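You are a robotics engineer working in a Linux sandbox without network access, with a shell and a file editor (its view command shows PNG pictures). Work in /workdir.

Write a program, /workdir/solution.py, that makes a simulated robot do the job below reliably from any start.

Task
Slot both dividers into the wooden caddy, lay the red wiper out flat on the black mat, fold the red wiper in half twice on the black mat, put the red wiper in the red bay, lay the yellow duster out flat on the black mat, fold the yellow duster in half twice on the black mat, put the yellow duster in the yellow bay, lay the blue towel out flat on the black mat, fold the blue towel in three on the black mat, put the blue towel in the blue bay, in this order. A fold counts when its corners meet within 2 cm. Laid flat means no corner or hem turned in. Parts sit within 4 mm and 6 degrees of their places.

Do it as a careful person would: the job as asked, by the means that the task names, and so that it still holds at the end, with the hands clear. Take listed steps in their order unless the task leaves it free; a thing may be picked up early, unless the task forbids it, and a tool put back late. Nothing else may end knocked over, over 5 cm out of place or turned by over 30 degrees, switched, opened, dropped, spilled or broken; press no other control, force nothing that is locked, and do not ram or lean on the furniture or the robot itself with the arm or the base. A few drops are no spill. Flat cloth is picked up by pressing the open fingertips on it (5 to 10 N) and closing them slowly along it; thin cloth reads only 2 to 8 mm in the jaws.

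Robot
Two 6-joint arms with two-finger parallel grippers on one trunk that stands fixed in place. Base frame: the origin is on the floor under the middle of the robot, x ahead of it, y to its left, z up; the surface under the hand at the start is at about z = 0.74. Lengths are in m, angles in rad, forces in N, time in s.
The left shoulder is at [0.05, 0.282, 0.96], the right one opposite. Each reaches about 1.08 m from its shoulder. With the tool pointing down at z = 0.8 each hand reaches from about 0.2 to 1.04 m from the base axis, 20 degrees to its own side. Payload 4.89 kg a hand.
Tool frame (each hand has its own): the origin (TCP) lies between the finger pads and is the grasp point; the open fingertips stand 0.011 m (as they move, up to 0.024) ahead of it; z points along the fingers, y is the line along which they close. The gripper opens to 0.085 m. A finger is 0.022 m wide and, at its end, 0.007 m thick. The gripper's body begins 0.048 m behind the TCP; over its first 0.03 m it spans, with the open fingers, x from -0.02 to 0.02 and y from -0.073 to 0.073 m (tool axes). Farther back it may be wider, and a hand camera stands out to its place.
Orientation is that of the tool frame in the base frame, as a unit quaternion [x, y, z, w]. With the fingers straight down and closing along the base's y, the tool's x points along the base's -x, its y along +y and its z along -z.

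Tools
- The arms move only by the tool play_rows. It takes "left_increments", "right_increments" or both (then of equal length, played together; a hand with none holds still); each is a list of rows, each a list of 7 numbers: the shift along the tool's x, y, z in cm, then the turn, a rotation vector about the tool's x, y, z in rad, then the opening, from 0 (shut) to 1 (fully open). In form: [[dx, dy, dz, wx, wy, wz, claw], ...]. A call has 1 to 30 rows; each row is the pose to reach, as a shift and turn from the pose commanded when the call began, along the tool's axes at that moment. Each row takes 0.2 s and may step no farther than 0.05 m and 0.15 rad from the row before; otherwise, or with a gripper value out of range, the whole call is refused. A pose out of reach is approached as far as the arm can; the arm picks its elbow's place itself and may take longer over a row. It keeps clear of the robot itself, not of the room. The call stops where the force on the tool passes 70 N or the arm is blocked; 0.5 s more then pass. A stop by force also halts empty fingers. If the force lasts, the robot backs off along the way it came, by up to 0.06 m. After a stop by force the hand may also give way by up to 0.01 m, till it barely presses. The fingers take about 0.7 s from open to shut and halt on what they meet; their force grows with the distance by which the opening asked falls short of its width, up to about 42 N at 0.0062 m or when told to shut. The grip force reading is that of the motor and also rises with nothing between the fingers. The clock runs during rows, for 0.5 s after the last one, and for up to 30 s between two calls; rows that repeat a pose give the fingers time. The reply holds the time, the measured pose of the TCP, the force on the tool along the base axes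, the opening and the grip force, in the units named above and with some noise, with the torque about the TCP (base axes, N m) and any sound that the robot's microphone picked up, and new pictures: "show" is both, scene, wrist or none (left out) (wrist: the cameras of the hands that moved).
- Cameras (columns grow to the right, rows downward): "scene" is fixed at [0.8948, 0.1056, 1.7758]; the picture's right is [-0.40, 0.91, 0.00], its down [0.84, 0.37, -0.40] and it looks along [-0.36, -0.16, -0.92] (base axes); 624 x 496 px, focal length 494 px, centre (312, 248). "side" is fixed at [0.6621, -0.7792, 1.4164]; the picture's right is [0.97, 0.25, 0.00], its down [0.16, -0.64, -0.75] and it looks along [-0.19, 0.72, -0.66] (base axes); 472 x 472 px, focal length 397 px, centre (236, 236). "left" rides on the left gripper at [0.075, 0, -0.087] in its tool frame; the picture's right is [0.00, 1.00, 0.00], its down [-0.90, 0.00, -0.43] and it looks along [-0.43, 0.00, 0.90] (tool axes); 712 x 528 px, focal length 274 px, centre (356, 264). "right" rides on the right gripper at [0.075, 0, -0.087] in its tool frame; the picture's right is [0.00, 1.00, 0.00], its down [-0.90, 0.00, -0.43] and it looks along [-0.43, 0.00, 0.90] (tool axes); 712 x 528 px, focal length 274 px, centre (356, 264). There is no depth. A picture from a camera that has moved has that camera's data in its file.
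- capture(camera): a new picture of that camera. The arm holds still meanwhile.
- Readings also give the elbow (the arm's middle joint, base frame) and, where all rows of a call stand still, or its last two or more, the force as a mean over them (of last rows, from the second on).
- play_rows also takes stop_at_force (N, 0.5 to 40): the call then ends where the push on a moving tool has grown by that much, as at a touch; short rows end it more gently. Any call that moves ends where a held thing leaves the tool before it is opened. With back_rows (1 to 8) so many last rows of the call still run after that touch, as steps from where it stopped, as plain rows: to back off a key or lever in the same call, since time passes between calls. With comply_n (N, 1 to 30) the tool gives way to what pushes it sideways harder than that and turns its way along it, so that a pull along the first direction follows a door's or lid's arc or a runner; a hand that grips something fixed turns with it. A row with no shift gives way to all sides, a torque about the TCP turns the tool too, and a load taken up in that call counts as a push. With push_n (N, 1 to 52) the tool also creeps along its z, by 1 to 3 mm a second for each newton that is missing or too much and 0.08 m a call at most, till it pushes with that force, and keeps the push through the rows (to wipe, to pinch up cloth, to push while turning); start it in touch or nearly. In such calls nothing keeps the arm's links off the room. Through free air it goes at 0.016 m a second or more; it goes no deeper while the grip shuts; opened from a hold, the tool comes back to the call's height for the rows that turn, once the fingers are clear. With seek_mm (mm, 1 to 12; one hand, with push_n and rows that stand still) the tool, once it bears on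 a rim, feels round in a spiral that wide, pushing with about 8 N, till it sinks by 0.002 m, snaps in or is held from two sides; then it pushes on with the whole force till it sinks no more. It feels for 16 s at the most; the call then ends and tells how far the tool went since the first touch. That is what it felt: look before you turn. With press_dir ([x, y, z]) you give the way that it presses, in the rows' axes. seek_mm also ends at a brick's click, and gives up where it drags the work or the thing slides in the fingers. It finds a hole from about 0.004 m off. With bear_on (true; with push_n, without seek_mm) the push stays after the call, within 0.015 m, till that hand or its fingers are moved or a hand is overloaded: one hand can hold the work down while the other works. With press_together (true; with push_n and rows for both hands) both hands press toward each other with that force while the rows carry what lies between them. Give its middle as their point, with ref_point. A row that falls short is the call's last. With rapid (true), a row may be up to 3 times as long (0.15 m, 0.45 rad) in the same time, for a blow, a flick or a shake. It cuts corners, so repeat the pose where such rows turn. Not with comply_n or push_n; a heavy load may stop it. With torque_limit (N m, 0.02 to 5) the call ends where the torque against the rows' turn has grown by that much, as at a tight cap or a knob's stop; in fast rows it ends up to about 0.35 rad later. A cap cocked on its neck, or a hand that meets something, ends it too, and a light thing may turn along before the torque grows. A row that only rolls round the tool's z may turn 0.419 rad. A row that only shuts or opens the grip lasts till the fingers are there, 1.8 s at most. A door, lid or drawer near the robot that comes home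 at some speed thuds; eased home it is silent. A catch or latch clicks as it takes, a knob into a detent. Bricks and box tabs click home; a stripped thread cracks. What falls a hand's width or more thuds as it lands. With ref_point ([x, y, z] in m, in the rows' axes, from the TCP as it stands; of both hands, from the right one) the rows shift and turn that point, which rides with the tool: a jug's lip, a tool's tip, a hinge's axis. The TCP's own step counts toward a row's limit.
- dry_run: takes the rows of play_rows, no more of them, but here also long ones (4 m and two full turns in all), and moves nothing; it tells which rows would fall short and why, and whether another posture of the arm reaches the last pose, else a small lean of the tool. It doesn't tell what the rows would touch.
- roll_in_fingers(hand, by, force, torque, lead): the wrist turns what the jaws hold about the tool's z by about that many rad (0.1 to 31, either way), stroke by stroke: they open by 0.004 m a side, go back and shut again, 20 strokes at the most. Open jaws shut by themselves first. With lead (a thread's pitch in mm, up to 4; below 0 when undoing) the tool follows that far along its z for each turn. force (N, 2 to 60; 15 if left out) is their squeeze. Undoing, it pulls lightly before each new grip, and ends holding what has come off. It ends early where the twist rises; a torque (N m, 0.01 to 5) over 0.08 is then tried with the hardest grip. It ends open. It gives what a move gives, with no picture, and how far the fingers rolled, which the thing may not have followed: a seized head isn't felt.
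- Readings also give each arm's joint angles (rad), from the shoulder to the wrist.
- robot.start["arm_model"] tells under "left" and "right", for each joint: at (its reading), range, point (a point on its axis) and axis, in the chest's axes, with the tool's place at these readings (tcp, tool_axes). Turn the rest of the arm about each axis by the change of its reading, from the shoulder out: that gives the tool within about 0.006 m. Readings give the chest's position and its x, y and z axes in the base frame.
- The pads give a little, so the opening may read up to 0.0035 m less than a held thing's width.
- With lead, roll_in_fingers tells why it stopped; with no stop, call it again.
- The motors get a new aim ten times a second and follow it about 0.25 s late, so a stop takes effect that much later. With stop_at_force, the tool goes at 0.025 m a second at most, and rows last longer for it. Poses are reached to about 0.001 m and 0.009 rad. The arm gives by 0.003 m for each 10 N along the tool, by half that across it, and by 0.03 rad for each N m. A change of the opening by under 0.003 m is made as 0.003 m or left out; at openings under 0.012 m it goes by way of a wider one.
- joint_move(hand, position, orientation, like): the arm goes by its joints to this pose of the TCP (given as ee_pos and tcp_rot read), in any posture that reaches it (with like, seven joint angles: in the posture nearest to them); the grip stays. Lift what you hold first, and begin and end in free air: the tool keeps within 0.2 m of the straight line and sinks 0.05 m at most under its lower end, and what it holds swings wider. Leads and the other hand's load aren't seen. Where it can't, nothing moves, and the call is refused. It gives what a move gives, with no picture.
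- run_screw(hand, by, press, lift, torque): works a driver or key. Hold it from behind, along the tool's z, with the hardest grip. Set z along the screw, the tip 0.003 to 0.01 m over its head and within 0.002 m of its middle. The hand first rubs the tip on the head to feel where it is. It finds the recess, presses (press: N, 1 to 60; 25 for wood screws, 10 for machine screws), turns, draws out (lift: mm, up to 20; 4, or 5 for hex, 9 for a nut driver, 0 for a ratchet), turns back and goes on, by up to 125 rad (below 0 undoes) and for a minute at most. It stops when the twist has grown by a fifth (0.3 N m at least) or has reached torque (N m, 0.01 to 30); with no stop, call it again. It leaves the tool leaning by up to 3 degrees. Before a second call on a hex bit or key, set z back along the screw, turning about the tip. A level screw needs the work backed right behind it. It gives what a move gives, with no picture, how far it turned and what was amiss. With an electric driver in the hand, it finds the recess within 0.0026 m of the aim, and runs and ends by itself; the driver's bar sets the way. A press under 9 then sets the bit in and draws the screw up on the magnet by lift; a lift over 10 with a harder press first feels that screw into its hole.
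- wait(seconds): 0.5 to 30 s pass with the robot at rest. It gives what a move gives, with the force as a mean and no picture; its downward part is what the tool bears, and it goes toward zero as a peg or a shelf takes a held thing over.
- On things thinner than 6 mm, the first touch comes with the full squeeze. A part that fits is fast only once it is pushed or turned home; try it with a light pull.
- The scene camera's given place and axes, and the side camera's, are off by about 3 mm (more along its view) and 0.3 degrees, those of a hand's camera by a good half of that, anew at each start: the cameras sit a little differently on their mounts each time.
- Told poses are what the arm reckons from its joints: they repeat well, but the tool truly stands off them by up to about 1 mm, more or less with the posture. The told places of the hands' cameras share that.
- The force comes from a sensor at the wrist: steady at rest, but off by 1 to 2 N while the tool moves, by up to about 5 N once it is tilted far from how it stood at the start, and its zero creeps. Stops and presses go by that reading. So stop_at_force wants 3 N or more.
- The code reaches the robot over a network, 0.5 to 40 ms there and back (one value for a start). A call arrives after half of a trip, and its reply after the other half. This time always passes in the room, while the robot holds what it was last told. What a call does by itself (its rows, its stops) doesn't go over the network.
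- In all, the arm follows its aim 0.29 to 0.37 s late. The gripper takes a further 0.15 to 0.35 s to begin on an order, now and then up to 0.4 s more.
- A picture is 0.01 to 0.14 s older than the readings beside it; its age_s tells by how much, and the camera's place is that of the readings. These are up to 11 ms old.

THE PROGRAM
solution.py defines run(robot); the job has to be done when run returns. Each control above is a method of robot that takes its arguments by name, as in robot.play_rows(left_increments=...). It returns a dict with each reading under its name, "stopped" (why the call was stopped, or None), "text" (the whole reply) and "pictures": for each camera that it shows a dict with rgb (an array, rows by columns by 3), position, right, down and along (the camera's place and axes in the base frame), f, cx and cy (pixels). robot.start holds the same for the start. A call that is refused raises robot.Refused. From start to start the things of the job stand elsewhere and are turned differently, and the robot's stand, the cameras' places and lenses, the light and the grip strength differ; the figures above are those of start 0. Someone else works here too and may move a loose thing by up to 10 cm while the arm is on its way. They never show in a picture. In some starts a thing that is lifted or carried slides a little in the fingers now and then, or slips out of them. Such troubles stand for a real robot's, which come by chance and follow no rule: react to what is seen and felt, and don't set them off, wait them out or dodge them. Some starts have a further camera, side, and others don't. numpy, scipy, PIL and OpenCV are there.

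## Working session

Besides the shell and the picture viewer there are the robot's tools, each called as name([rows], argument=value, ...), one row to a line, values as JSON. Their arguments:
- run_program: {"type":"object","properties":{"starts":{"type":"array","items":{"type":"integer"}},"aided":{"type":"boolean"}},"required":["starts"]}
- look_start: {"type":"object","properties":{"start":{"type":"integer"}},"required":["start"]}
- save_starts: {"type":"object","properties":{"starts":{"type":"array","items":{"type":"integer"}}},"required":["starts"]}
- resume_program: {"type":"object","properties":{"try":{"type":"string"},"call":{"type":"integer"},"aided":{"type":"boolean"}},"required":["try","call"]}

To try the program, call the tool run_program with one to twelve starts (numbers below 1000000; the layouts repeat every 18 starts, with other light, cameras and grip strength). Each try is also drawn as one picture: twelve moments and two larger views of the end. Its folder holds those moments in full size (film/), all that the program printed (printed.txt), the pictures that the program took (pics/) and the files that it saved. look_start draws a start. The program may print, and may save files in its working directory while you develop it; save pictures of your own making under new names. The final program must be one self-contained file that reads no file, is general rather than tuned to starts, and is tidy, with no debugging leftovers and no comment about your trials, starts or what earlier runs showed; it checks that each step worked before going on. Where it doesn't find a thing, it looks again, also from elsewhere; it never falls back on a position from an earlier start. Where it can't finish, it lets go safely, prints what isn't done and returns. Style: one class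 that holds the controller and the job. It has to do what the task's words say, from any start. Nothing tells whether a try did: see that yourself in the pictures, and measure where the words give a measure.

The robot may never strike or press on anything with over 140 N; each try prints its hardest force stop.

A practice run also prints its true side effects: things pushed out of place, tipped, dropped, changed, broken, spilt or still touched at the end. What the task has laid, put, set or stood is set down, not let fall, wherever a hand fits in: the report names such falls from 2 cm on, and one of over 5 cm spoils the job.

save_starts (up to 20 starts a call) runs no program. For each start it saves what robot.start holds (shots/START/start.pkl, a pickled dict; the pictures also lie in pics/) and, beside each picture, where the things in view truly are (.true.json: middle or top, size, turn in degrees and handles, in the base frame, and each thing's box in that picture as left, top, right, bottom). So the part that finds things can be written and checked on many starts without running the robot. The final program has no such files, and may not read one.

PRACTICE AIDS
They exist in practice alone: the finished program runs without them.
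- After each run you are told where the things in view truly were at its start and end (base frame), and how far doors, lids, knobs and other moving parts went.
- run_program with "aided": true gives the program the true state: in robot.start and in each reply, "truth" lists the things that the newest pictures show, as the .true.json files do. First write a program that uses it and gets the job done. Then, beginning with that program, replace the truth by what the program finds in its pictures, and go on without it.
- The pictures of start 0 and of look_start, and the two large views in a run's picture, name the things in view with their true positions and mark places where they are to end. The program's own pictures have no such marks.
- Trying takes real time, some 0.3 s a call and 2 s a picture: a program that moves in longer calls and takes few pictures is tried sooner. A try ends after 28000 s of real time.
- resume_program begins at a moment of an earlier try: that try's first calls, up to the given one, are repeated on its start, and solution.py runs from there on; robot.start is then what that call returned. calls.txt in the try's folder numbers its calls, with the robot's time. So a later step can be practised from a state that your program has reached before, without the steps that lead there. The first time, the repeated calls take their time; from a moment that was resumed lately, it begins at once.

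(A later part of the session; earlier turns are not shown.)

run_program(starts=[0,1,2,3,5,7,8,10,12,13,14,17], aided=true)

```text
start 0: the program ran to its end; ended at 761 s after 478 calls; force stops 0; side effects: wp wiper on the floor; picture: runs/111_start0/film.png
truly, at the start (base frame, m): long divider middle [0.747, -0.226, 0.772], turned -93.0 degrees; short divider middle [0.707, -0.224, 0.772], turned -93.0 degrees; red wiper middle [0.679, 0.157, 0.757], its own corners [[0.66, 0.254, 0.741], [0.626, 0.16, 0.741], [0.69, 0.133, 0.756], [0.663, 0.202, 0.76]], 22% lying open; black mat top [0.412, 0.125, 0.744], turned -90.0 degrees; red bay top [0.372, -0.155, 0.746], turned -90.0 degrees; yellow duster middle [0.84, 0.041, 0.757], its own corners [[0.856, 0.148, 0.744], [0.843, 0.069, 0.741], [0.777, -0.064, 0.741], [0.908, 0.047, 0.741]], 27% lying open; yellow bay top [0.562, -0.155, 0.746], turned -90.0 degrees; blue towel middle [0.606, 0.414, 0.757], its own corners [[0.647, 0.501, 0.741], [0.653, 0.398, 0.741], [0.601, 0.326, 0.741], [0.5, 0.364, 0.741]], 27% lying open; blue bay top [0.467, -0.31, 0.746], turned -90.0 degrees; wooden caddy middle [0.467, -0.225, 0.762], turned -90.0 degrees; divider rest middle [0.727, -0.225, 0.752], turned -93.0 degrees; red scrap tray middle [0.627, 0.565, 0.756], turned -90.0 degrees
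truly, at the end (base frame, m): long divider middle [0.47, -0.241, 0.77], turned -180.0 degrees; short divider middle [0.47, -0.156, 0.77], turned -90.0 degrees; red wiper middle [0.196, 0.263, 0.008], its own corners [[0.04, 0.301, 0.004], [0.262, 0.359, 0.027], [0.317, 0.14, 0.01], [0.181, 0.321, 0.001]], 50% lying open; black mat top [0.412, 0.125, 0.744], turned -90.0 degrees; red bay top [0.375, -0.155, 0.746], turned -90.0 degrees; yellow duster middle [0.84, 0.041, 0.757], its own corners [[0.856, 0.148, 0.744], [0.843, 0.069, 0.741], [0.777, -0.064, 0.741], [0.908, 0.047, 0.741]], 27% lying open; yellow bay top [0.565, -0.155, 0.746], turned -90.0 degrees; blue towel middle [0.606, 0.414, 0.757], its own corners [[0.647, 0.501, 0.741], [0.653, 0.398, 0.741], [0.601, 0.326, 0.741], [0.5, 0.364, 0.741]], 27% lying open; blue bay top [0.47, -0.31, 0.746], turned -90.0 degrees; wooden caddy middle [0.47, -0.224, 0.762], turned -90.0 degrees; divider rest middle [0.727, -0.225, 0.752], turned -93.0 degrees; short stitching lock middle [0.622, -0.54, 0.748], turned -96.0 degrees
trouble: the corners of the red cloth do not meet
trouble: the red cloth is not in sight
trouble: the red cloth is not in sight
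trouble: the red cloth is not in sight
trouble: the red cloth is not in sight
trouble: the red cloth is not in sight

start 1: the program ran to its end; ended at 799 s after 470 calls; force stops 0; side effects: none; picture: runs/111_start1/film.png
truly, at the start (base frame, m): long divider middle [0.806, -0.235, 0.772], turned -95.0 degrees; short divider middle [0.766, -0.232, 0.772], turned -95.0 degrees; red wiper middle [0.73, -0.007, 0.757], its own corners [[0.682, 0.086, 0.741], [0.691, -0.011, 0.741], [0.792, -0.046, 0.741], [0.757, 0.059, 0.741]], 25% lying open; black mat top [0.462, 0.025, 0.744], turned -90.0 degrees; red bay top [0.422, -0.255, 0.746], turned -90.0 degrees; yellow duster middle [0.959, 0.036, 0.754], its own corners [[0.949, 0.148, 0.745], [0.959, 0.052, 0.741], [0.945, -0.09, 0.741], [1.03, 0.049, 0.741]], 26% lying open; yellow bay top [0.612, -0.255, 0.746], turned -90.0 degrees; blue towel middle [0.72, 0.284, 0.754], its own corners [[0.732, 0.382, 0.741], [0.773, 0.289, 0.741], [0.73, 0.195, 0.741], [0.595, 0.231, 0.741]], 33% lying open; blue bay top [0.517, -0.41, 0.746], turned -90.0 degrees; wooden caddy middle [0.517, -0.325, 0.762], turned -90.0 degrees; divider rest middle [0.786, -0.234, 0.752], turned -95.0 degrees
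truly, at the end (base frame, m): long divider middle [0.527, -0.341, 0.77], turned 180.0 degrees; short divider middle [0.527, -0.256, 0.77], turned -90.0 degrees; red wiper middle [0.423, -0.253, 0.75], its own corners [[0.356, -0.307, 0.764], [0.377, -0.289, 0.753], [0.368, -0.312, 0.752], [0.363, -0.306, 0.764]], 27% lying open; black mat top [0.462, 0.025, 0.744], turned -90.0 degrees; red bay top [0.433, -0.254, 0.746], turned -90.0 degrees; yellow duster middle [0.473, 0.037, 0.747], its own corners [[0.341, -0.084, 0.745], [0.596, -0.085, 0.75], [0.593, 0.149, 0.754], [0.355, 0.168, 0.745]], 93% lying open; yellow bay top [0.623, -0.256, 0.746], turned -90.0 degrees; blue towel middle [0.72, 0.284, 0.754], its own corners [[0.732, 0.382, 0.741], [0.773, 0.289, 0.741], [0.73, 0.195, 0.741], [0.595, 0.231, 0.741]], 33% lying open; blue bay top [0.527, -0.41, 0.746], turned -90.0 degrees; divider rest middle [0.786, -0.234, 0.752], turned -95.0 degrees; wooden caddy middle [0.527, -0.325, 0.762], turned -90.0 degrees; red scrap tray middle [0.677, 0.465, 0.756], turned -90.0 degrees
trouble: the corners of the yellow cloth do not meet

start 2: the program ran to its end; ended at 762 s after 433 calls; force stops 0; side effects: wp wiper is still touched; picture: runs/111_start2/film.png
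truly, at the start (base frame, m): long divider middle [0.865, -0.258, 0.772], turned -88.0 degrees; short divider middle [0.825, -0.259, 0.772], turned -88.0 degrees; red wiper middle [0.769, 0.092, 0.758], its own corners [[0.74, 0.187, 0.756], [0.711, 0.093, 0.741], [0.817, 0.056, 0.741], [0.773, 0.172, 0.741]], 27% lying open; black mat top [0.512, 0.075, 0.744], turned -90.0 degrees; red bay top [0.472, -0.205, 0.746], turned -90.0 degrees; yellow duster middle [0.967, 0.114, 0.754], its own corners [[0.963, 0.228, 0.741], [0.952, 0.137, 0.74], [0.959, -0.035, 0.741], [0.984, 0.149, 0.75]], 25% lying open; yellow bay top [0.662, -0.205, 0.746], turned -90.0 degrees; blue towel middle [0.684, 0.349, 0.756], its own corners [[0.716, 0.425, 0.741], [0.714, 0.32, 0.741], [0.681, 0.248, 0.741], [0.562, 0.387, 0.742]], 35% lying open; blue bay top [0.567, -0.36, 0.746], turned -90.0 degrees; wooden caddy middle [0.567, -0.275, 0.762], turned -90.0 degrees; red scrap tray middle [0.727, 0.515, 0.756], turned -90.0 degrees; divider rest middle [0.845, -0.259, 0.752], turned -88.0 degrees; blue impeller middle [0.677, 0.64, 0.758], turned -78.0 degrees
truly, at the end (base frame, m): long divider middle [0.567, -0.289, 0.77], turned 180.0 degrees; short divider middle [0.568, -0.205, 0.77], turned -90.0 degrees; red wiper middle [0.608, 0.007, 1.018], its own corners [[0.585, 0.096, 1.084], [0.651, 0.047, 0.892], [0.624, -0.146, 0.968], [0.589, -0.042, 1.019]], 12% lying open; black mat top [0.512, 0.075, 0.744], turned -90.0 degrees; red bay top [0.473, -0.203, 0.746], turned -90.0 degrees; yellow duster middle [0.967, 0.114, 0.754], its own corners [[0.963, 0.228, 0.741], [0.952, 0.137, 0.74], [0.959, -0.035, 0.741], [0.984, 0.149, 0.75]], 25% lying open; yellow bay top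 [0.663, -0.203, 0.746], turned -90.0 degrees; blue towel middle [0.684, 0.349, 0.756], its own corners [[0.716, 0.425, 0.741], [0.714, 0.32, 0.741], [0.681, 0.248, 0.741], [0.562, 0.387, 0.742]], 35% lying open; blue bay top [0.568, -0.358, 0.746], turned -90.0 degrees; wooden caddy middle [0.568, -0.273, 0.762], turned -90.0 degrees
trouble: the corners of the red cloth do not meet

start 3: the program ran to its end; ended at 791 s after 449 calls; force stops 0; side effects: wp towel is still touched; picture: runs/111_start3/film.png
truly, at the start (base frame, m): long divider middle [0.759, -0.328, 0.772], turned -72.0 degrees; short divider middle [0.721, -0.34, 0.772], turned -72.0 degrees; red wiper middle [0.678, 0.01, 0.754], its own corners [[0.61, 0.095, 0.741], [0.616, 0.013, 0.741], [0.701, -0.025, 0.741], [0.677, 0.074, 0.745]], 30% lying open; black mat top [0.412, 0.025, 0.744], turned -90.0 degrees; red bay top [0.372, -0.255, 0.746], turned -90.0 degrees; yellow duster middle [0.821, 0.035, 0.753], its own corners [[0.815, 0.149, 0.743], [0.803, 0.058, 0.74], [0.768, -0.093, 0.741], [0.904, 0.06, 0.741]], 32% lying open; yellow bay top [0.562, -0.255, 0.746], turned -90.0 degrees; blue towel middle [0.629, 0.283, 0.758], its own corners [[0.653, 0.384, 0.741], [0.683, 0.272, 0.741], [0.654, 0.191, 0.741], [0.504, 0.235, 0.741]], 33% lying open; blue bay top [0.467, -0.41, 0.746], turned -90.0 degrees; wooden caddy middle [0.467, -0.325, 0.762], turned -90.0 degrees; divider rest middle [0.74, -0.334, 0.752], turned -72.0 degrees; red scrap tray middle [0.627, 0.465, 0.756], turned -90.0 degrees
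truly, at the end (base frame, m): long divider middle [0.477, -0.34, 0.77], turned -1.0 degrees; short divider middle [0.478, -0.255, 0.77], turned 89.0 degrees; red wiper middle [0.373, -0.253, 0.75], its own corners [[0.316, -0.312, 0.747], [0.312, -0.309, 0.758], [0.308, -0.311, 0.756], [0.31, -0.313, 0.747]], 26% lying open; black mat top [0.412, 0.025, 0.744], turned -90.0 degrees; red bay top [0.383, -0.253, 0.746], turned -91.0 degrees; yellow duster middle [0.567, -0.257, 0.749], its own corners [[0.508, -0.315, 0.747], [0.502, -0.315, 0.748], [0.505, -0.314, 0.749], [0.508, -0.316, 0.749]], 26% lying open; yellow bay top [0.573, -0.254, 0.746], turned -91.0 degrees; blue towel middle [0.594, 0.053, 1.139], its own corners [[0.588, 0.113, 0.977], [0.635, 0.046, 1.054], [0.605, 0.019, 1.23], [0.635, -0.018, 1.099]], 13% lying open; blue bay top [0.477, -0.409, 0.746], turned -91.0 degrees; wooden caddy middle [0.478, -0.323, 0.762], turned -91.0 degrees; divider rest middle [0.74, -0.334, 0.752], turned -72.0 degrees

start 5: the program ran to its end; ended at 766 s after 434 calls; force stops 1, the hardest at 76 N; side effects: wp duster is still touched; picture: runs/111_start5/film.png
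truly, at the start (base frame, m): long divider middle [0.761, -0.22, 0.772], turned -88.0 degrees; short divider middle [0.721, -0.221, 0.772], turned -88.0 degrees; red wiper middle [0.653, 0.142, 0.754], its own corners [[0.596, 0.221, 0.741], [0.612, 0.161, 0.741], [0.692, 0.138, 0.763], [0.605, 0.202, 0.748]], 25% lying open; black mat top [0.412, 0.125, 0.744], turned -90.0 degrees; red bay top [0.372, -0.155, 0.746], turned -90.0 degrees; yellow duster middle [0.87, 0.131, 0.754], its own corners [[0.867, 0.245, 0.743], [0.844, 0.157, 0.74], [0.877, -0.004, 0.741], [0.867, 0.17, 0.76]], 21% lying open; yellow bay top [0.562, -0.155, 0.746], turned -90.0 degrees; blue towel middle [0.619, 0.416, 0.759], its own corners [[0.63, 0.484, 0.744], [0.669, 0.4, 0.741], [0.603, 0.33, 0.741], [0.506, 0.376, 0.741]], 27% lying open; blue bay top [0.467, -0.31, 0.746], turned -90.0 degrees; divider rest middle [0.741, -0.221, 0.752], turned -88.0 degrees; wooden caddy middle [0.467, -0.225, 0.762], turned -90.0 degrees; red scrap tray middle [0.627, 0.565, 0.756], turned -90.0 degrees
truly, at the end (base frame, m): long divider middle [0.476, -0.24, 0.77], turned 180.0 degrees; short divider middle [0.476, -0.155, 0.77], turned -90.0 degrees; red wiper middle [0.375, -0.154, 0.75], its own corners [[0.319, -0.214, 0.747], [0.311, -0.213, 0.752], [0.309, -0.213, 0.754], [0.314, -0.209, 0.761]], 27% lying open; black mat top [0.412, 0.125, 0.744], turned -90.0 degrees; red bay top [0.382, -0.153, 0.746], turned -90.0 degrees; yellow duster middle [0.365, 0.104, 0.751], its own corners [[0.287, 0.025, 0.744], [0.274, 0.213, 0.753], [0.281, 0.024, 0.745], [0.524, 0.036, 0.758]], 43% lying open; yellow bay top [0.572, -0.155, 0.746], turned -90.0 degrees; blue towel middle [0.619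, 0.416, 0.759], its own corners [[0.63, 0.484, 0.744], [0.669, 0.4, 0.741], [0.603, 0.33, 0.741], [0.506, 0.376, 0.741]], 27% lying open; blue bay top [0.476, -0.309, 0.746], turned -90.0 degrees; wooden caddy middle [0.476, -0.223, 0.762], turned -90.0 degrees
trouble: stopped in row 9 (left hand): the force on the tool passed its limit at 76 N (the readings are from after the stop) (hand on the other arm); the commanded pose is now the measured one
trouble: the corners of the yellow cloth do not meet

start 7: the program ran to its end; ended at 881 s after 498 calls; force stops 0; side effects: wp wiper is still touched; picture: runs/111_start7/film.png
truly, at the start (base frame, m): long divider middle [0.693, -0.311, 0.772], turned -100.0 degrees; short divider middle [0.654, -0.304, 0.772], turned -100.0 degrees; red wiper middle [0.625, -0.038, 0.756], its own corners [[0.586, 0.06, 0.76], [0.564, -0.022, 0.741], [0.666, -0.074, 0.741], [0.629, 0.037, 0.743]], 24% lying open; black mat top [0.362, -0.025, 0.744], turned -90.0 degrees; red bay top [0.322, -0.305, 0.746], turned -90.0 degrees; yellow duster middle [0.802, -0.02, 0.753], its own corners [[0.811, 0.097, 0.741], [0.782, 0.007, 0.74], [0.746, -0.125, 0.741], [0.829, 0.009, 0.778]], 23% lying open; yellow bay top [0.512, -0.305, 0.746], turned -90.0 degrees; blue towel middle [0.586, 0.245, 0.757], its own corners [[0.622, 0.317, 0.741], [0.583, 0.241, 0.741], [0.557, 0.151, 0.741], [0.473, 0.203, 0.741]], 27% lying open; blue bay top [0.417, -0.46, 0.746], turned -90.0 degrees; divider rest middle [0.673, -0.307, 0.752], turned -100.0 degrees; wooden caddy middle [0.417, -0.375, 0.762], turned -90.0 degrees
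truly, at the end (base frame, m): long divider middle [0.416, -0.391, 0.77], turned -180.0 degrees; short divider middle [0.418, -0.307, 0.77], turned 90.0 degrees; red wiper middle [0.623, -0.013, 1.068], its own corners [[0.6, -0.069, 0.956], [0.585, -0.037, 0.99], [0.587, -0.037, 1.171], [0.622, -0.034, 1.207]], 11% lying open; black mat top [0.362, -0.025, 0.744], turned -90.0 degrees; red bay top [0.322, -0.305, 0.746], turned -90.0 degrees; yellow duster middle [0.802, -0.02, 0.753], its own corners [[0.811, 0.097, 0.741], [0.782, 0.007, 0.74], [0.746, -0.125, 0.741], [0.829, 0.009, 0.778]], 23% lying open; yellow bay top [0.512, -0.305, 0.746], turned -90.0 degrees; blue towel middle [0.42, -0.459, 0.751], its own corners [[0.287, -0.486, 0.755], [0.288, -0.424, 0.747], [0.551, -0.429, 0.748], [0.526, -0.487, 0.76]], 34% lying open; blue bay top [0.417, -0.46, 0.746], turned -90.0 degrees; red scrap tray middle [0.577, 0.415, 0.756], turned -90.0 degrees
trouble: the corners of the red cloth do not meet
trouble: the corners of the red cloth do not meet

start 8: the program ran to its end; ended at 761 s after 442 calls; force stops 0; side effects: wp wiper is still touched; picture: runs/111_start8/film.png
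truly, at the start (base frame, m): long divider middle [0.869, -0.218, 0.772], turned -72.0 degrees; short divider middle [0.831, -0.231, 0.772], turned -72.0 degrees; red wiper middle [0.775, 0.136, 0.758], its own corners [[0.716, 0.223, 0.758], [0.71, 0.139, 0.742], [0.831, 0.101, 0.741], [0.793, 0.208, 0.741]], 24% lying open; black mat top [0.512, 0.125, 0.744], turned -90.0 degrees; red bay top [0.472, -0.155, 0.746], turned -90.0 degrees; yellow duster middle [0.973, 0.147, 0.753], its own corners [[0.956, 0.261, 0.741], [0.949, 0.17, 0.74], [0.94, 0.021, 0.741], [0.976, 0.175, 0.763]], 23% lying open; yellow bay top [0.662, -0.155, 0.746], turned -90.0 degrees; blue towel middle [0.685, 0.417, 0.757], its own corners [[0.704, 0.509, 0.741], [0.726, 0.397, 0.741], [0.666, 0.329, 0.741], [0.572, 0.373, 0.741]], 26% lying open; blue bay top [0.567, -0.31, 0.746], turned -90.0 degrees; long stitching lock middle [0.722, -0.59, 0.748], turned -90.0 degrees; short stitching lock middle [0.722, -0.54, 0.748], turned -96.0 degrees; medium stitching lock middle [0.722, -0.64, 0.748], turned -84.0 degrees; red scrap tray middle [0.727, 0.565, 0.756], turned -90.0 degrees
truly, at the end (base frame, m): long divider middle [0.567, -0.239, 0.77], turned 0.0 degrees; short divider middle [0.568, -0.155, 0.77], turned 90.0 degrees; red wiper middle [0.259, 0.131, 0.934], its own corners [[0.3, 0.031, 1.016], [0.233, 0.031, 0.826], [0.254, 0.252, 0.821], [0.296, 0.233, 1.019]], 20% lying open; black mat top [0.512, 0.125, 0.744], turned -90.0 degrees; red bay top [0.473, -0.153, 0.746], turned -90.0 degrees; yellow duster middle [0.973, 0.147, 0.753], its own corners [[0.956, 0.261, 0.741], [0.949, 0.17, 0.74], [0.94, 0.021, 0.741], [0.976, 0.175, 0.763]], 23% lying open;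 yellow bay top [0.663, -0.153, 0.746], turned -90.0 degrees; blue towel middle [0.573, -0.309, 0.75], its own corners [[0.705, -0.343, 0.764], [0.703, -0.265, 0.747], [0.437, -0.274, 0.747], [0.438, -0.345, 0.753]], 34% lying open; blue bay top [0.568, -0.308, 0.746], turned -90.0 degrees
trouble: the corners of the red cloth do not meet

start 10: the program ran to its end; ended at 761 s after 471 calls; force stops 0; side effects: wp duster is still touched; picture: runs/111_start10/film.png
truly, at the start (base frame, m): long divider middle [0.824, -0.187, 0.772], turned -87.0 degrees; short divider middle [0.784, -0.189, 0.772], turned -87.0 degrees; red wiper middle [0.691, 0.103, 0.755], its own corners [[0.633, 0.182, 0.741], [0.649, 0.122, 0.741], [0.756, 0.089, 0.741], [0.638, 0.173, 0.743]], 25% lying open; black mat top [0.462, 0.075, 0.744], turned -90.0 degrees; red bay top [0.422, -0.205, 0.746], turned -90.0 degrees; yellow duster middle [0.893, 0.055, 0.755], its own corners [[0.861, 0.163, 0.744], [0.881, 0.072, 0.74], [0.953, -0.043, 0.741], [0.931, 0.116, 0.741]], 30% lying open; yellow bay top [0.612, -0.205, 0.746], turned -90.0 degrees; blue towel middle [0.706, 0.364, 0.757], its own corners [[0.775, 0.449, 0.741], [0.777, 0.36, 0.741], [0.701, 0.284, 0.741], [0.582, 0.348, 0.741]], 29% lying open; blue bay top [0.517, -0.36, 0.746], turned -90.0 degrees; wooden caddy middle [0.517, -0.275, 0.762], turned -90.0 degrees; red scrap tray middle [0.677, 0.515, 0.756], turned -90.0 degrees; divider rest middle [0.804, -0.188, 0.752], turned -87.0 degrees; cracked impeller middle [0.737, 0.64, 0.758], turned -90.0 degrees; blue impeller middle [0.627, 0.64, 0.758], turned -78.0 degrees
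truly, at the end (base frame, m): long divider middle [0.53, -0.292, 0.77], turned 179.0 degrees; short divider middle [0.53, -0.208, 0.77], turned -91.0 degrees; red wiper middle [0.427, -0.205, 0.753], its own corners [[0.413, -0.199, 0.747], [0.364, -0.261, 0.748], [0.366, -0.265, 0.75], [0.367, -0.264, 0.752]], 26% lying open; black mat top [0.462, 0.075, 0.744], turned -90.0 degrees; red bay top [0.436, -0.205, 0.746], turned -91.0 degrees; yellow duster middle [0.605, 0.006, 1.025], its own corners [[0.592, 0.095, 0.869], [0.595, 0.073, 1.045], [0.6, -0.086, 1.114], [0.6, 0.098, 1.1]], 11% lying open; yellow bay top [0.626, -0.208, 0.746], turned -91.0 degrees; blue towel middle [0.706, 0.364, 0.757], its own corners [[0.775, 0.449, 0.741], [0.777, 0.36, 0.741], [0.701, 0.284, 0.741], [0.582, 0.348, 0.741]], 29% lying open; blue bay top [0.529, -0.361, 0.746], turned -91.0 degrees; wooden caddy middle [0.53, -0.276, 0.762], turned -91.0 degrees; divider rest middle [0.804, -0.188, 0.752], turned -87.0 degrees

start 12: the program ran to its end; ended at 760 s after 446 calls; force stops 0; side effects: wp wiper is still touched; picture: runs/111_start12/film.png
truly, at the start (base frame, m): long divider middle [0.894, -0.311, 0.772], turned -85.0 degrees; short divider middle [0.854, -0.314, 0.772], turned -85.0 degrees; red wiper middle [0.779, 0.057, 0.755], its own corners [[0.745, 0.157, 0.758], [0.713, 0.073, 0.744], [0.814, 0.018, 0.741], [0.806, 0.132, 0.758]], 29% lying open; black mat top [0.512, 0.025, 0.744], turned -90.0 degrees; red bay top [0.472, -0.255, 0.746], turned -90.0 degrees; yellow duster middle [0.934, 0.006, 0.755], its own corners [[0.964, 0.114, 0.741], [0.929, 0.026, 0.74], [0.859, -0.106, 0.741], [1.011, 0.005, 0.741]],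 28% lying open; yellow bay top [0.662, -0.255, 0.746], turned -90.0 degrees; blue towel middle [0.756, 0.301, 0.759], its own corners [[0.778, 0.377, 0.741], [0.798, 0.293, 0.741], [0.74, 0.211, 0.741], [0.64, 0.267, 0.741]], 26% lying open; blue bay top [0.567, -0.41, 0.746], turned -90.0 degrees; wooden caddy middle [0.567, -0.325, 0.762], turned -90.0 degrees; divider rest middle [0.874, -0.313, 0.752], turned -85.0 degrees; short stitching lock middle [0.722, -0.64, 0.748], turned -96.0 degrees; red scrap tray middle [0.727, 0.465, 0.756], turned -90.0 degrees
truly, at the end (base frame, m): long divider middle [0.567, -0.342, 0.77], turned 0.0 degrees; short divider middle [0.567, -0.258, 0.77], turned 90.0 degrees; red wiper middle [0.602, -0.056, 1.105], its own corners [[0.603, -0.053, 0.94], [0.583, -0.025, 1.036], [0.6, -0.015, 1.254], [0.573, -0.029, 1.075]], 10% lying open; black mat top [0.512, 0.025, 0.744], turned -90.0 degrees; red bay top [0.472, -0.256, 0.746], turned -90.0 degrees; yellow duster middle [0.934, 0.006, 0.755], its own corners [[0.964, 0.114, 0.741], [0.929, 0.026, 0.74], [0.859, -0.106, 0.741], [1.011, 0.005, 0.741]], 28% lying open; yellow bay top [0.662, -0.256, 0.746], turned -90.0 degrees; blue towel middle [0.756, 0.301, 0.759], its own corners [[0.778, 0.377, 0.741], [0.798, 0.293, 0.741], [0.74, 0.211, 0.741], [0.64, 0.267, 0.741]], 26% lying open; blue bay top [0.567, -0.411, 0.746], turned -90.0 degrees
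trouble: the corners of the red cloth do not meet
trouble: the corners of the red cloth do not meet
trouble: a pose is out of reach

start 13: the program ran to its end; ended at 761 s after 459 calls; force stops 0; side effects: none; picture: runs/111_start13/film.png
truly, at the start (base frame, m): long divider middle [0.814, -0.199, 0.772], turned -106.0 degrees; short divider middle [0.776, -0.188, 0.772], turned -106.0 degrees; red wiper middle [0.714, 0.115, 0.757], its own corners [[0.705, 0.214, 0.757], [0.666, 0.129, 0.741], [0.761, 0.063, 0.741], [0.705, 0.186, 0.771]], 22% lying open; black mat top [0.462, 0.125, 0.744], turned -90.0 degrees; red bay top [0.422, -0.155, 0.746], turned -90.0 degrees; yellow duster middle [0.938, 0.138, 0.755], its own corners [[0.928, 0.249, 0.741], [0.933, 0.16, 0.74], [0.888, 0.014, 0.741], [1.014, 0.172, 0.741]], 31% lying open; yellow bay top [0.612, -0.155, 0.746], turned -90.0 degrees; blue towel middle [0.704, 0.37, 0.755], its own corners [[0.75, 0.463, 0.741], [0.742, 0.341, 0.741], [0.7, 0.274, 0.743], [0.719, 0.409, 0.774]], 25% lying open; blue bay top [0.517, -0.31, 0.746], turned -90.0 degrees; wooden caddy middle [0.517, -0.225, 0.762], turned -90.0 degrees; divider rest middle [0.795, -0.194, 0.752], turned -106.0 degrees; red scrap tray middle [0.677, 0.565, 0.756], turned -90.0 degrees; blue impeller middle [0.627, 0.69, 0.758], turned -78.0 degrees; short stitching lock middle [0.672, -0.54, 0.748], turned -96.0 degrees; cracked impeller middle [0.737, 0.69, 0.758], turned -90.0 degrees
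truly, at the end (base frame, m): long divider middle [0.814, -0.199, 0.772], turned -106.0 degrees; short divider middle [0.776, -0.188, 0.772], turned -106.0 degrees; red wiper middle [0.714, 0.115, 0.757], its own corners [[0.705, 0.214, 0.757], [0.666, 0.129, 0.741], [0.761, 0.063, 0.741], [0.705, 0.186, 0.771]], 22% lying open; black mat top [0.462, 0.125, 0.744], turned -90.0 degrees; red bay top [0.422, -0.155, 0.746], turned -90.0 degrees; yellow duster middle [0.938, 0.138, 0.755], its own corners [[0.928, 0.249, 0.741], [0.933, 0.16, 0.74], [0.888, 0.014, 0.741], [1.014, 0.172, 0.741]], 31% lying open; yellow bay top [0.612, -0.155, 0.746], turned -90.0 degrees; blue towel middle [0.704, 0.37, 0.755], its own corners [[0.75, 0.463, 0.741], [0.742, 0.341, 0.741], [0.7, 0.274, 0.743], [0.719, 0.409, 0.774]], 25% lying open; blue bay top [0.517, -0.31, 0.746], turned -90.0 degrees; wooden caddy middle [0.517, -0.225, 0.762], turned -90.0 degrees; red scrap tray middle [0.677, 0.565, 0.756], turned -90.0 degrees; blue impeller middle [0.627, 0.69, 0.758], turned -78.0 degrees; cracked impeller middle [0.737, 0.69, 0.758], turned -90.0 degrees; divider rest middle [0.795, -0.194, 0.752], turned -106.0 degrees
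trouble: the long divider cannot be made out
trouble: the long divider cannot be made out
trouble: the long divider cannot be made out
trouble: the long divider cannot be made out
trouble: the long divider cannot be made out
trouble: the long divider cannot be made out
trouble: the long divider cannot be made out
trouble: the long divider cannot be made out
trouble: the long divider does not go in
trouble: the short divider cannot be made out
trouble: the short divider is not in sight
trouble: the short divider is not in sight
trouble: the short divider is not in sight
trouble: the short divider cannot be made out
trouble: the short divider cannot be made out

start 14: the program ran to its end; ended at 761 s after 441 calls; force stops 0; side effects: wp duster is still touched; picture: runs/111_start14/film.png
truly, at the start (base frame, m): long divider middle [0.727, -0.31, 0.772], turned -79.0 degrees; short divider middle [0.688, -0.318, 0.772], turned -79.0 degrees; red wiper middle [0.609, 0.018, 0.755], its own corners [[0.569, 0.12, 0.756], [0.544, 0.027, 0.741], [0.651, -0.019, 0.741], [0.637, 0.108, 0.741]], 31% lying open; black mat top [0.362, 0.025, 0.744], turned -90.0 degrees; red bay top [0.322, -0.255, 0.746], turned -90.0 degrees; yellow duster middle [0.814, 0.011, 0.753], its own corners [[0.824, 0.125, 0.741], [0.8, 0.038, 0.74], [0.795, -0.139, 0.741], [0.833, 0.056, 0.763]], 23% lying open; yellow bay top [0.512, -0.255, 0.746], turned -90.0 degrees; blue towel middle [0.619, 0.292, 0.758], its own corners [[0.639, 0.372, 0.741], [0.671, 0.321, 0.741], [0.605, 0.2, 0.741], [0.515, 0.245, 0.741]], 25% lying open; blue bay top [0.417, -0.41, 0.746], turned -90.0 degrees; wooden caddy middle [0.417, -0.325, 0.762], turned -90.0 degrees;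 divider rest middle [0.707, -0.314, 0.752], turned -79.0 degrees; short stitching lock middle [0.572, -0.64, 0.748], turned -96.0 degrees; long stitching lock middle [0.702, -0.64, 0.748], turned -87.0 degrees; red scrap tray middle [0.577, 0.465, 0.756], turned -90.0 degrees; long stitching lock middle [0.572, -0.69, 0.748], turned -90.0 degrees
truly, at the end (base frame, m): long divider middle [0.428, -0.337, 0.77], turned -1.0 degrees; short divider middle [0.429, -0.253, 0.77], turned 89.0 degrees; red wiper middle [0.328, -0.251, 0.75], its own corners [[0.269, -0.312, 0.747], [0.262, -0.308, 0.747], [0.262, -0.309, 0.749], [0.273, -0.299, 0.753]], 26% lying open; black mat top [0.362, 0.025, 0.744], turned -90.0 degrees; red bay top [0.335, -0.25, 0.746], turned -91.0 degrees; yellow duster middle [0.209, 0.027, 0.927], its own corners [[0.253, -0.104, 0.85], [0.201, -0.049, 0.947], [0.229, 0.118, 0.974], [0.185, 0.112, 0.796]], 15% lying open; yellow bay top [0.525, -0.252, 0.746], turned -91.0 degrees; blue towel middle [0.441, -0.412, 0.752], its own corners [[0.316, -0.462, 0.759], [0.307, -0.396, 0.748], [0.551, -0.374, 0.747], [0.557, -0.452, 0.751]], 33% lying open; blue bay top [0.428, -0.406, 0.746], turned -91.0 degrees; wooden caddy middle [0.429, -0.321, 0.762], turned -91.0 degrees
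trouble: the corners of the blue cloth do not meet

start 17: the program ran to its end; ended at 760 s after 448 calls; force stops 0; side effects: none; picture: runs/111_start17/film.png
truly, at the start (base frame, m): long divider middle [0.754, -0.154, 0.772], turned -110.0 degrees; short divider middle [0.717, -0.141, 0.772], turned -110.0 degrees; red wiper middle [0.683, 0.217, 0.758], its own corners [[0.639, 0.307, 0.758], [0.635, 0.213, 0.741], [0.721, 0.196, 0.741], [0.661, 0.285, 0.748]], 20% lying open; black mat top [0.412, 0.175, 0.744], turned -90.0 degrees; red bay top [0.372, -0.105, 0.746], turned -90.0 degrees; yellow duster middle [0.912, 0.21, 0.753], its own corners [[0.871, 0.312, 0.741], [0.905, 0.226, 0.74], [0.951, 0.083, 0.741], [0.953, 0.276, 0.741]], 31% lying open; yellow bay top [0.562, -0.105, 0.746], turned -90.0 degrees; blue towel middle [0.669, 0.463, 0.756], its own corners [[0.7, 0.544, 0.741], [0.724, 0.439, 0.741], [0.664, 0.376, 0.741], [0.562, 0.444, 0.743]], 25% lying open; blue bay top [0.467, -0.26, 0.746], turned -90.0 degrees; wooden caddy middle [0.467, -0.175, 0.762], turned -90.0 degrees; divider rest middle [0.735, -0.147, 0.752], turned -110.0 degrees; red scrap tray middle [0.627, 0.615, 0.756], turned -90.0 degrees; blue impeller middle [0.577, 0.74, 0.758], turned -78.0 degrees; cracked impeller middle [0.687, 0.74, 0.758], turned -90.0 degrees
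truly, at the end (base frame, m): long divider middle [0.467, -0.191, 0.77], turned 180.0 degrees; short divider middle [0.468, -0.107, 0.77], turned -90.0 degrees; red wiper middle [0.407, 0.155, 0.748], its own corners [[0.286, 0.048, 0.748], [0.306, 0.251, 0.745], [0.506, 0.281, 0.745], [0.526, 0.036, 0.745]], 81% lying open; black mat top [0.412, 0.175, 0.744], turned -90.0 degrees; red bay top [0.373, -0.105, 0.746], turned -90.0 degrees; yellow duster middle [0.912, 0.21, 0.753], its own corners [[0.871, 0.312, 0.741], [0.905, 0.226, 0.74], [0.951, 0.083, 0.741], [0.953, 0.276, 0.741]], 31% lying open; yellow bay top [0.563, -0.105, 0.746], turned -90.0 degrees; blue towel middle [0.48, -0.264, 0.75], its own corners [[0.617, -0.293, 0.754], [0.621, -0.232, 0.747], [0.344, -0.226, 0.747], [0.348, -0.296, 0.76]], 36% lying open; blue bay top [0.468, -0.26, 0.746], turned -90.0 degrees; wooden caddy middle [0.468, -0.175, 0.762], turned -90.0 degrees; divider rest middle [0.735, -0.147, 0.752], turned -109.0 degrees; red scrap tray middle [0.627, 0.615, 0.756], turned -90.0 degrees
trouble: the corners of the red cloth do not meet
```

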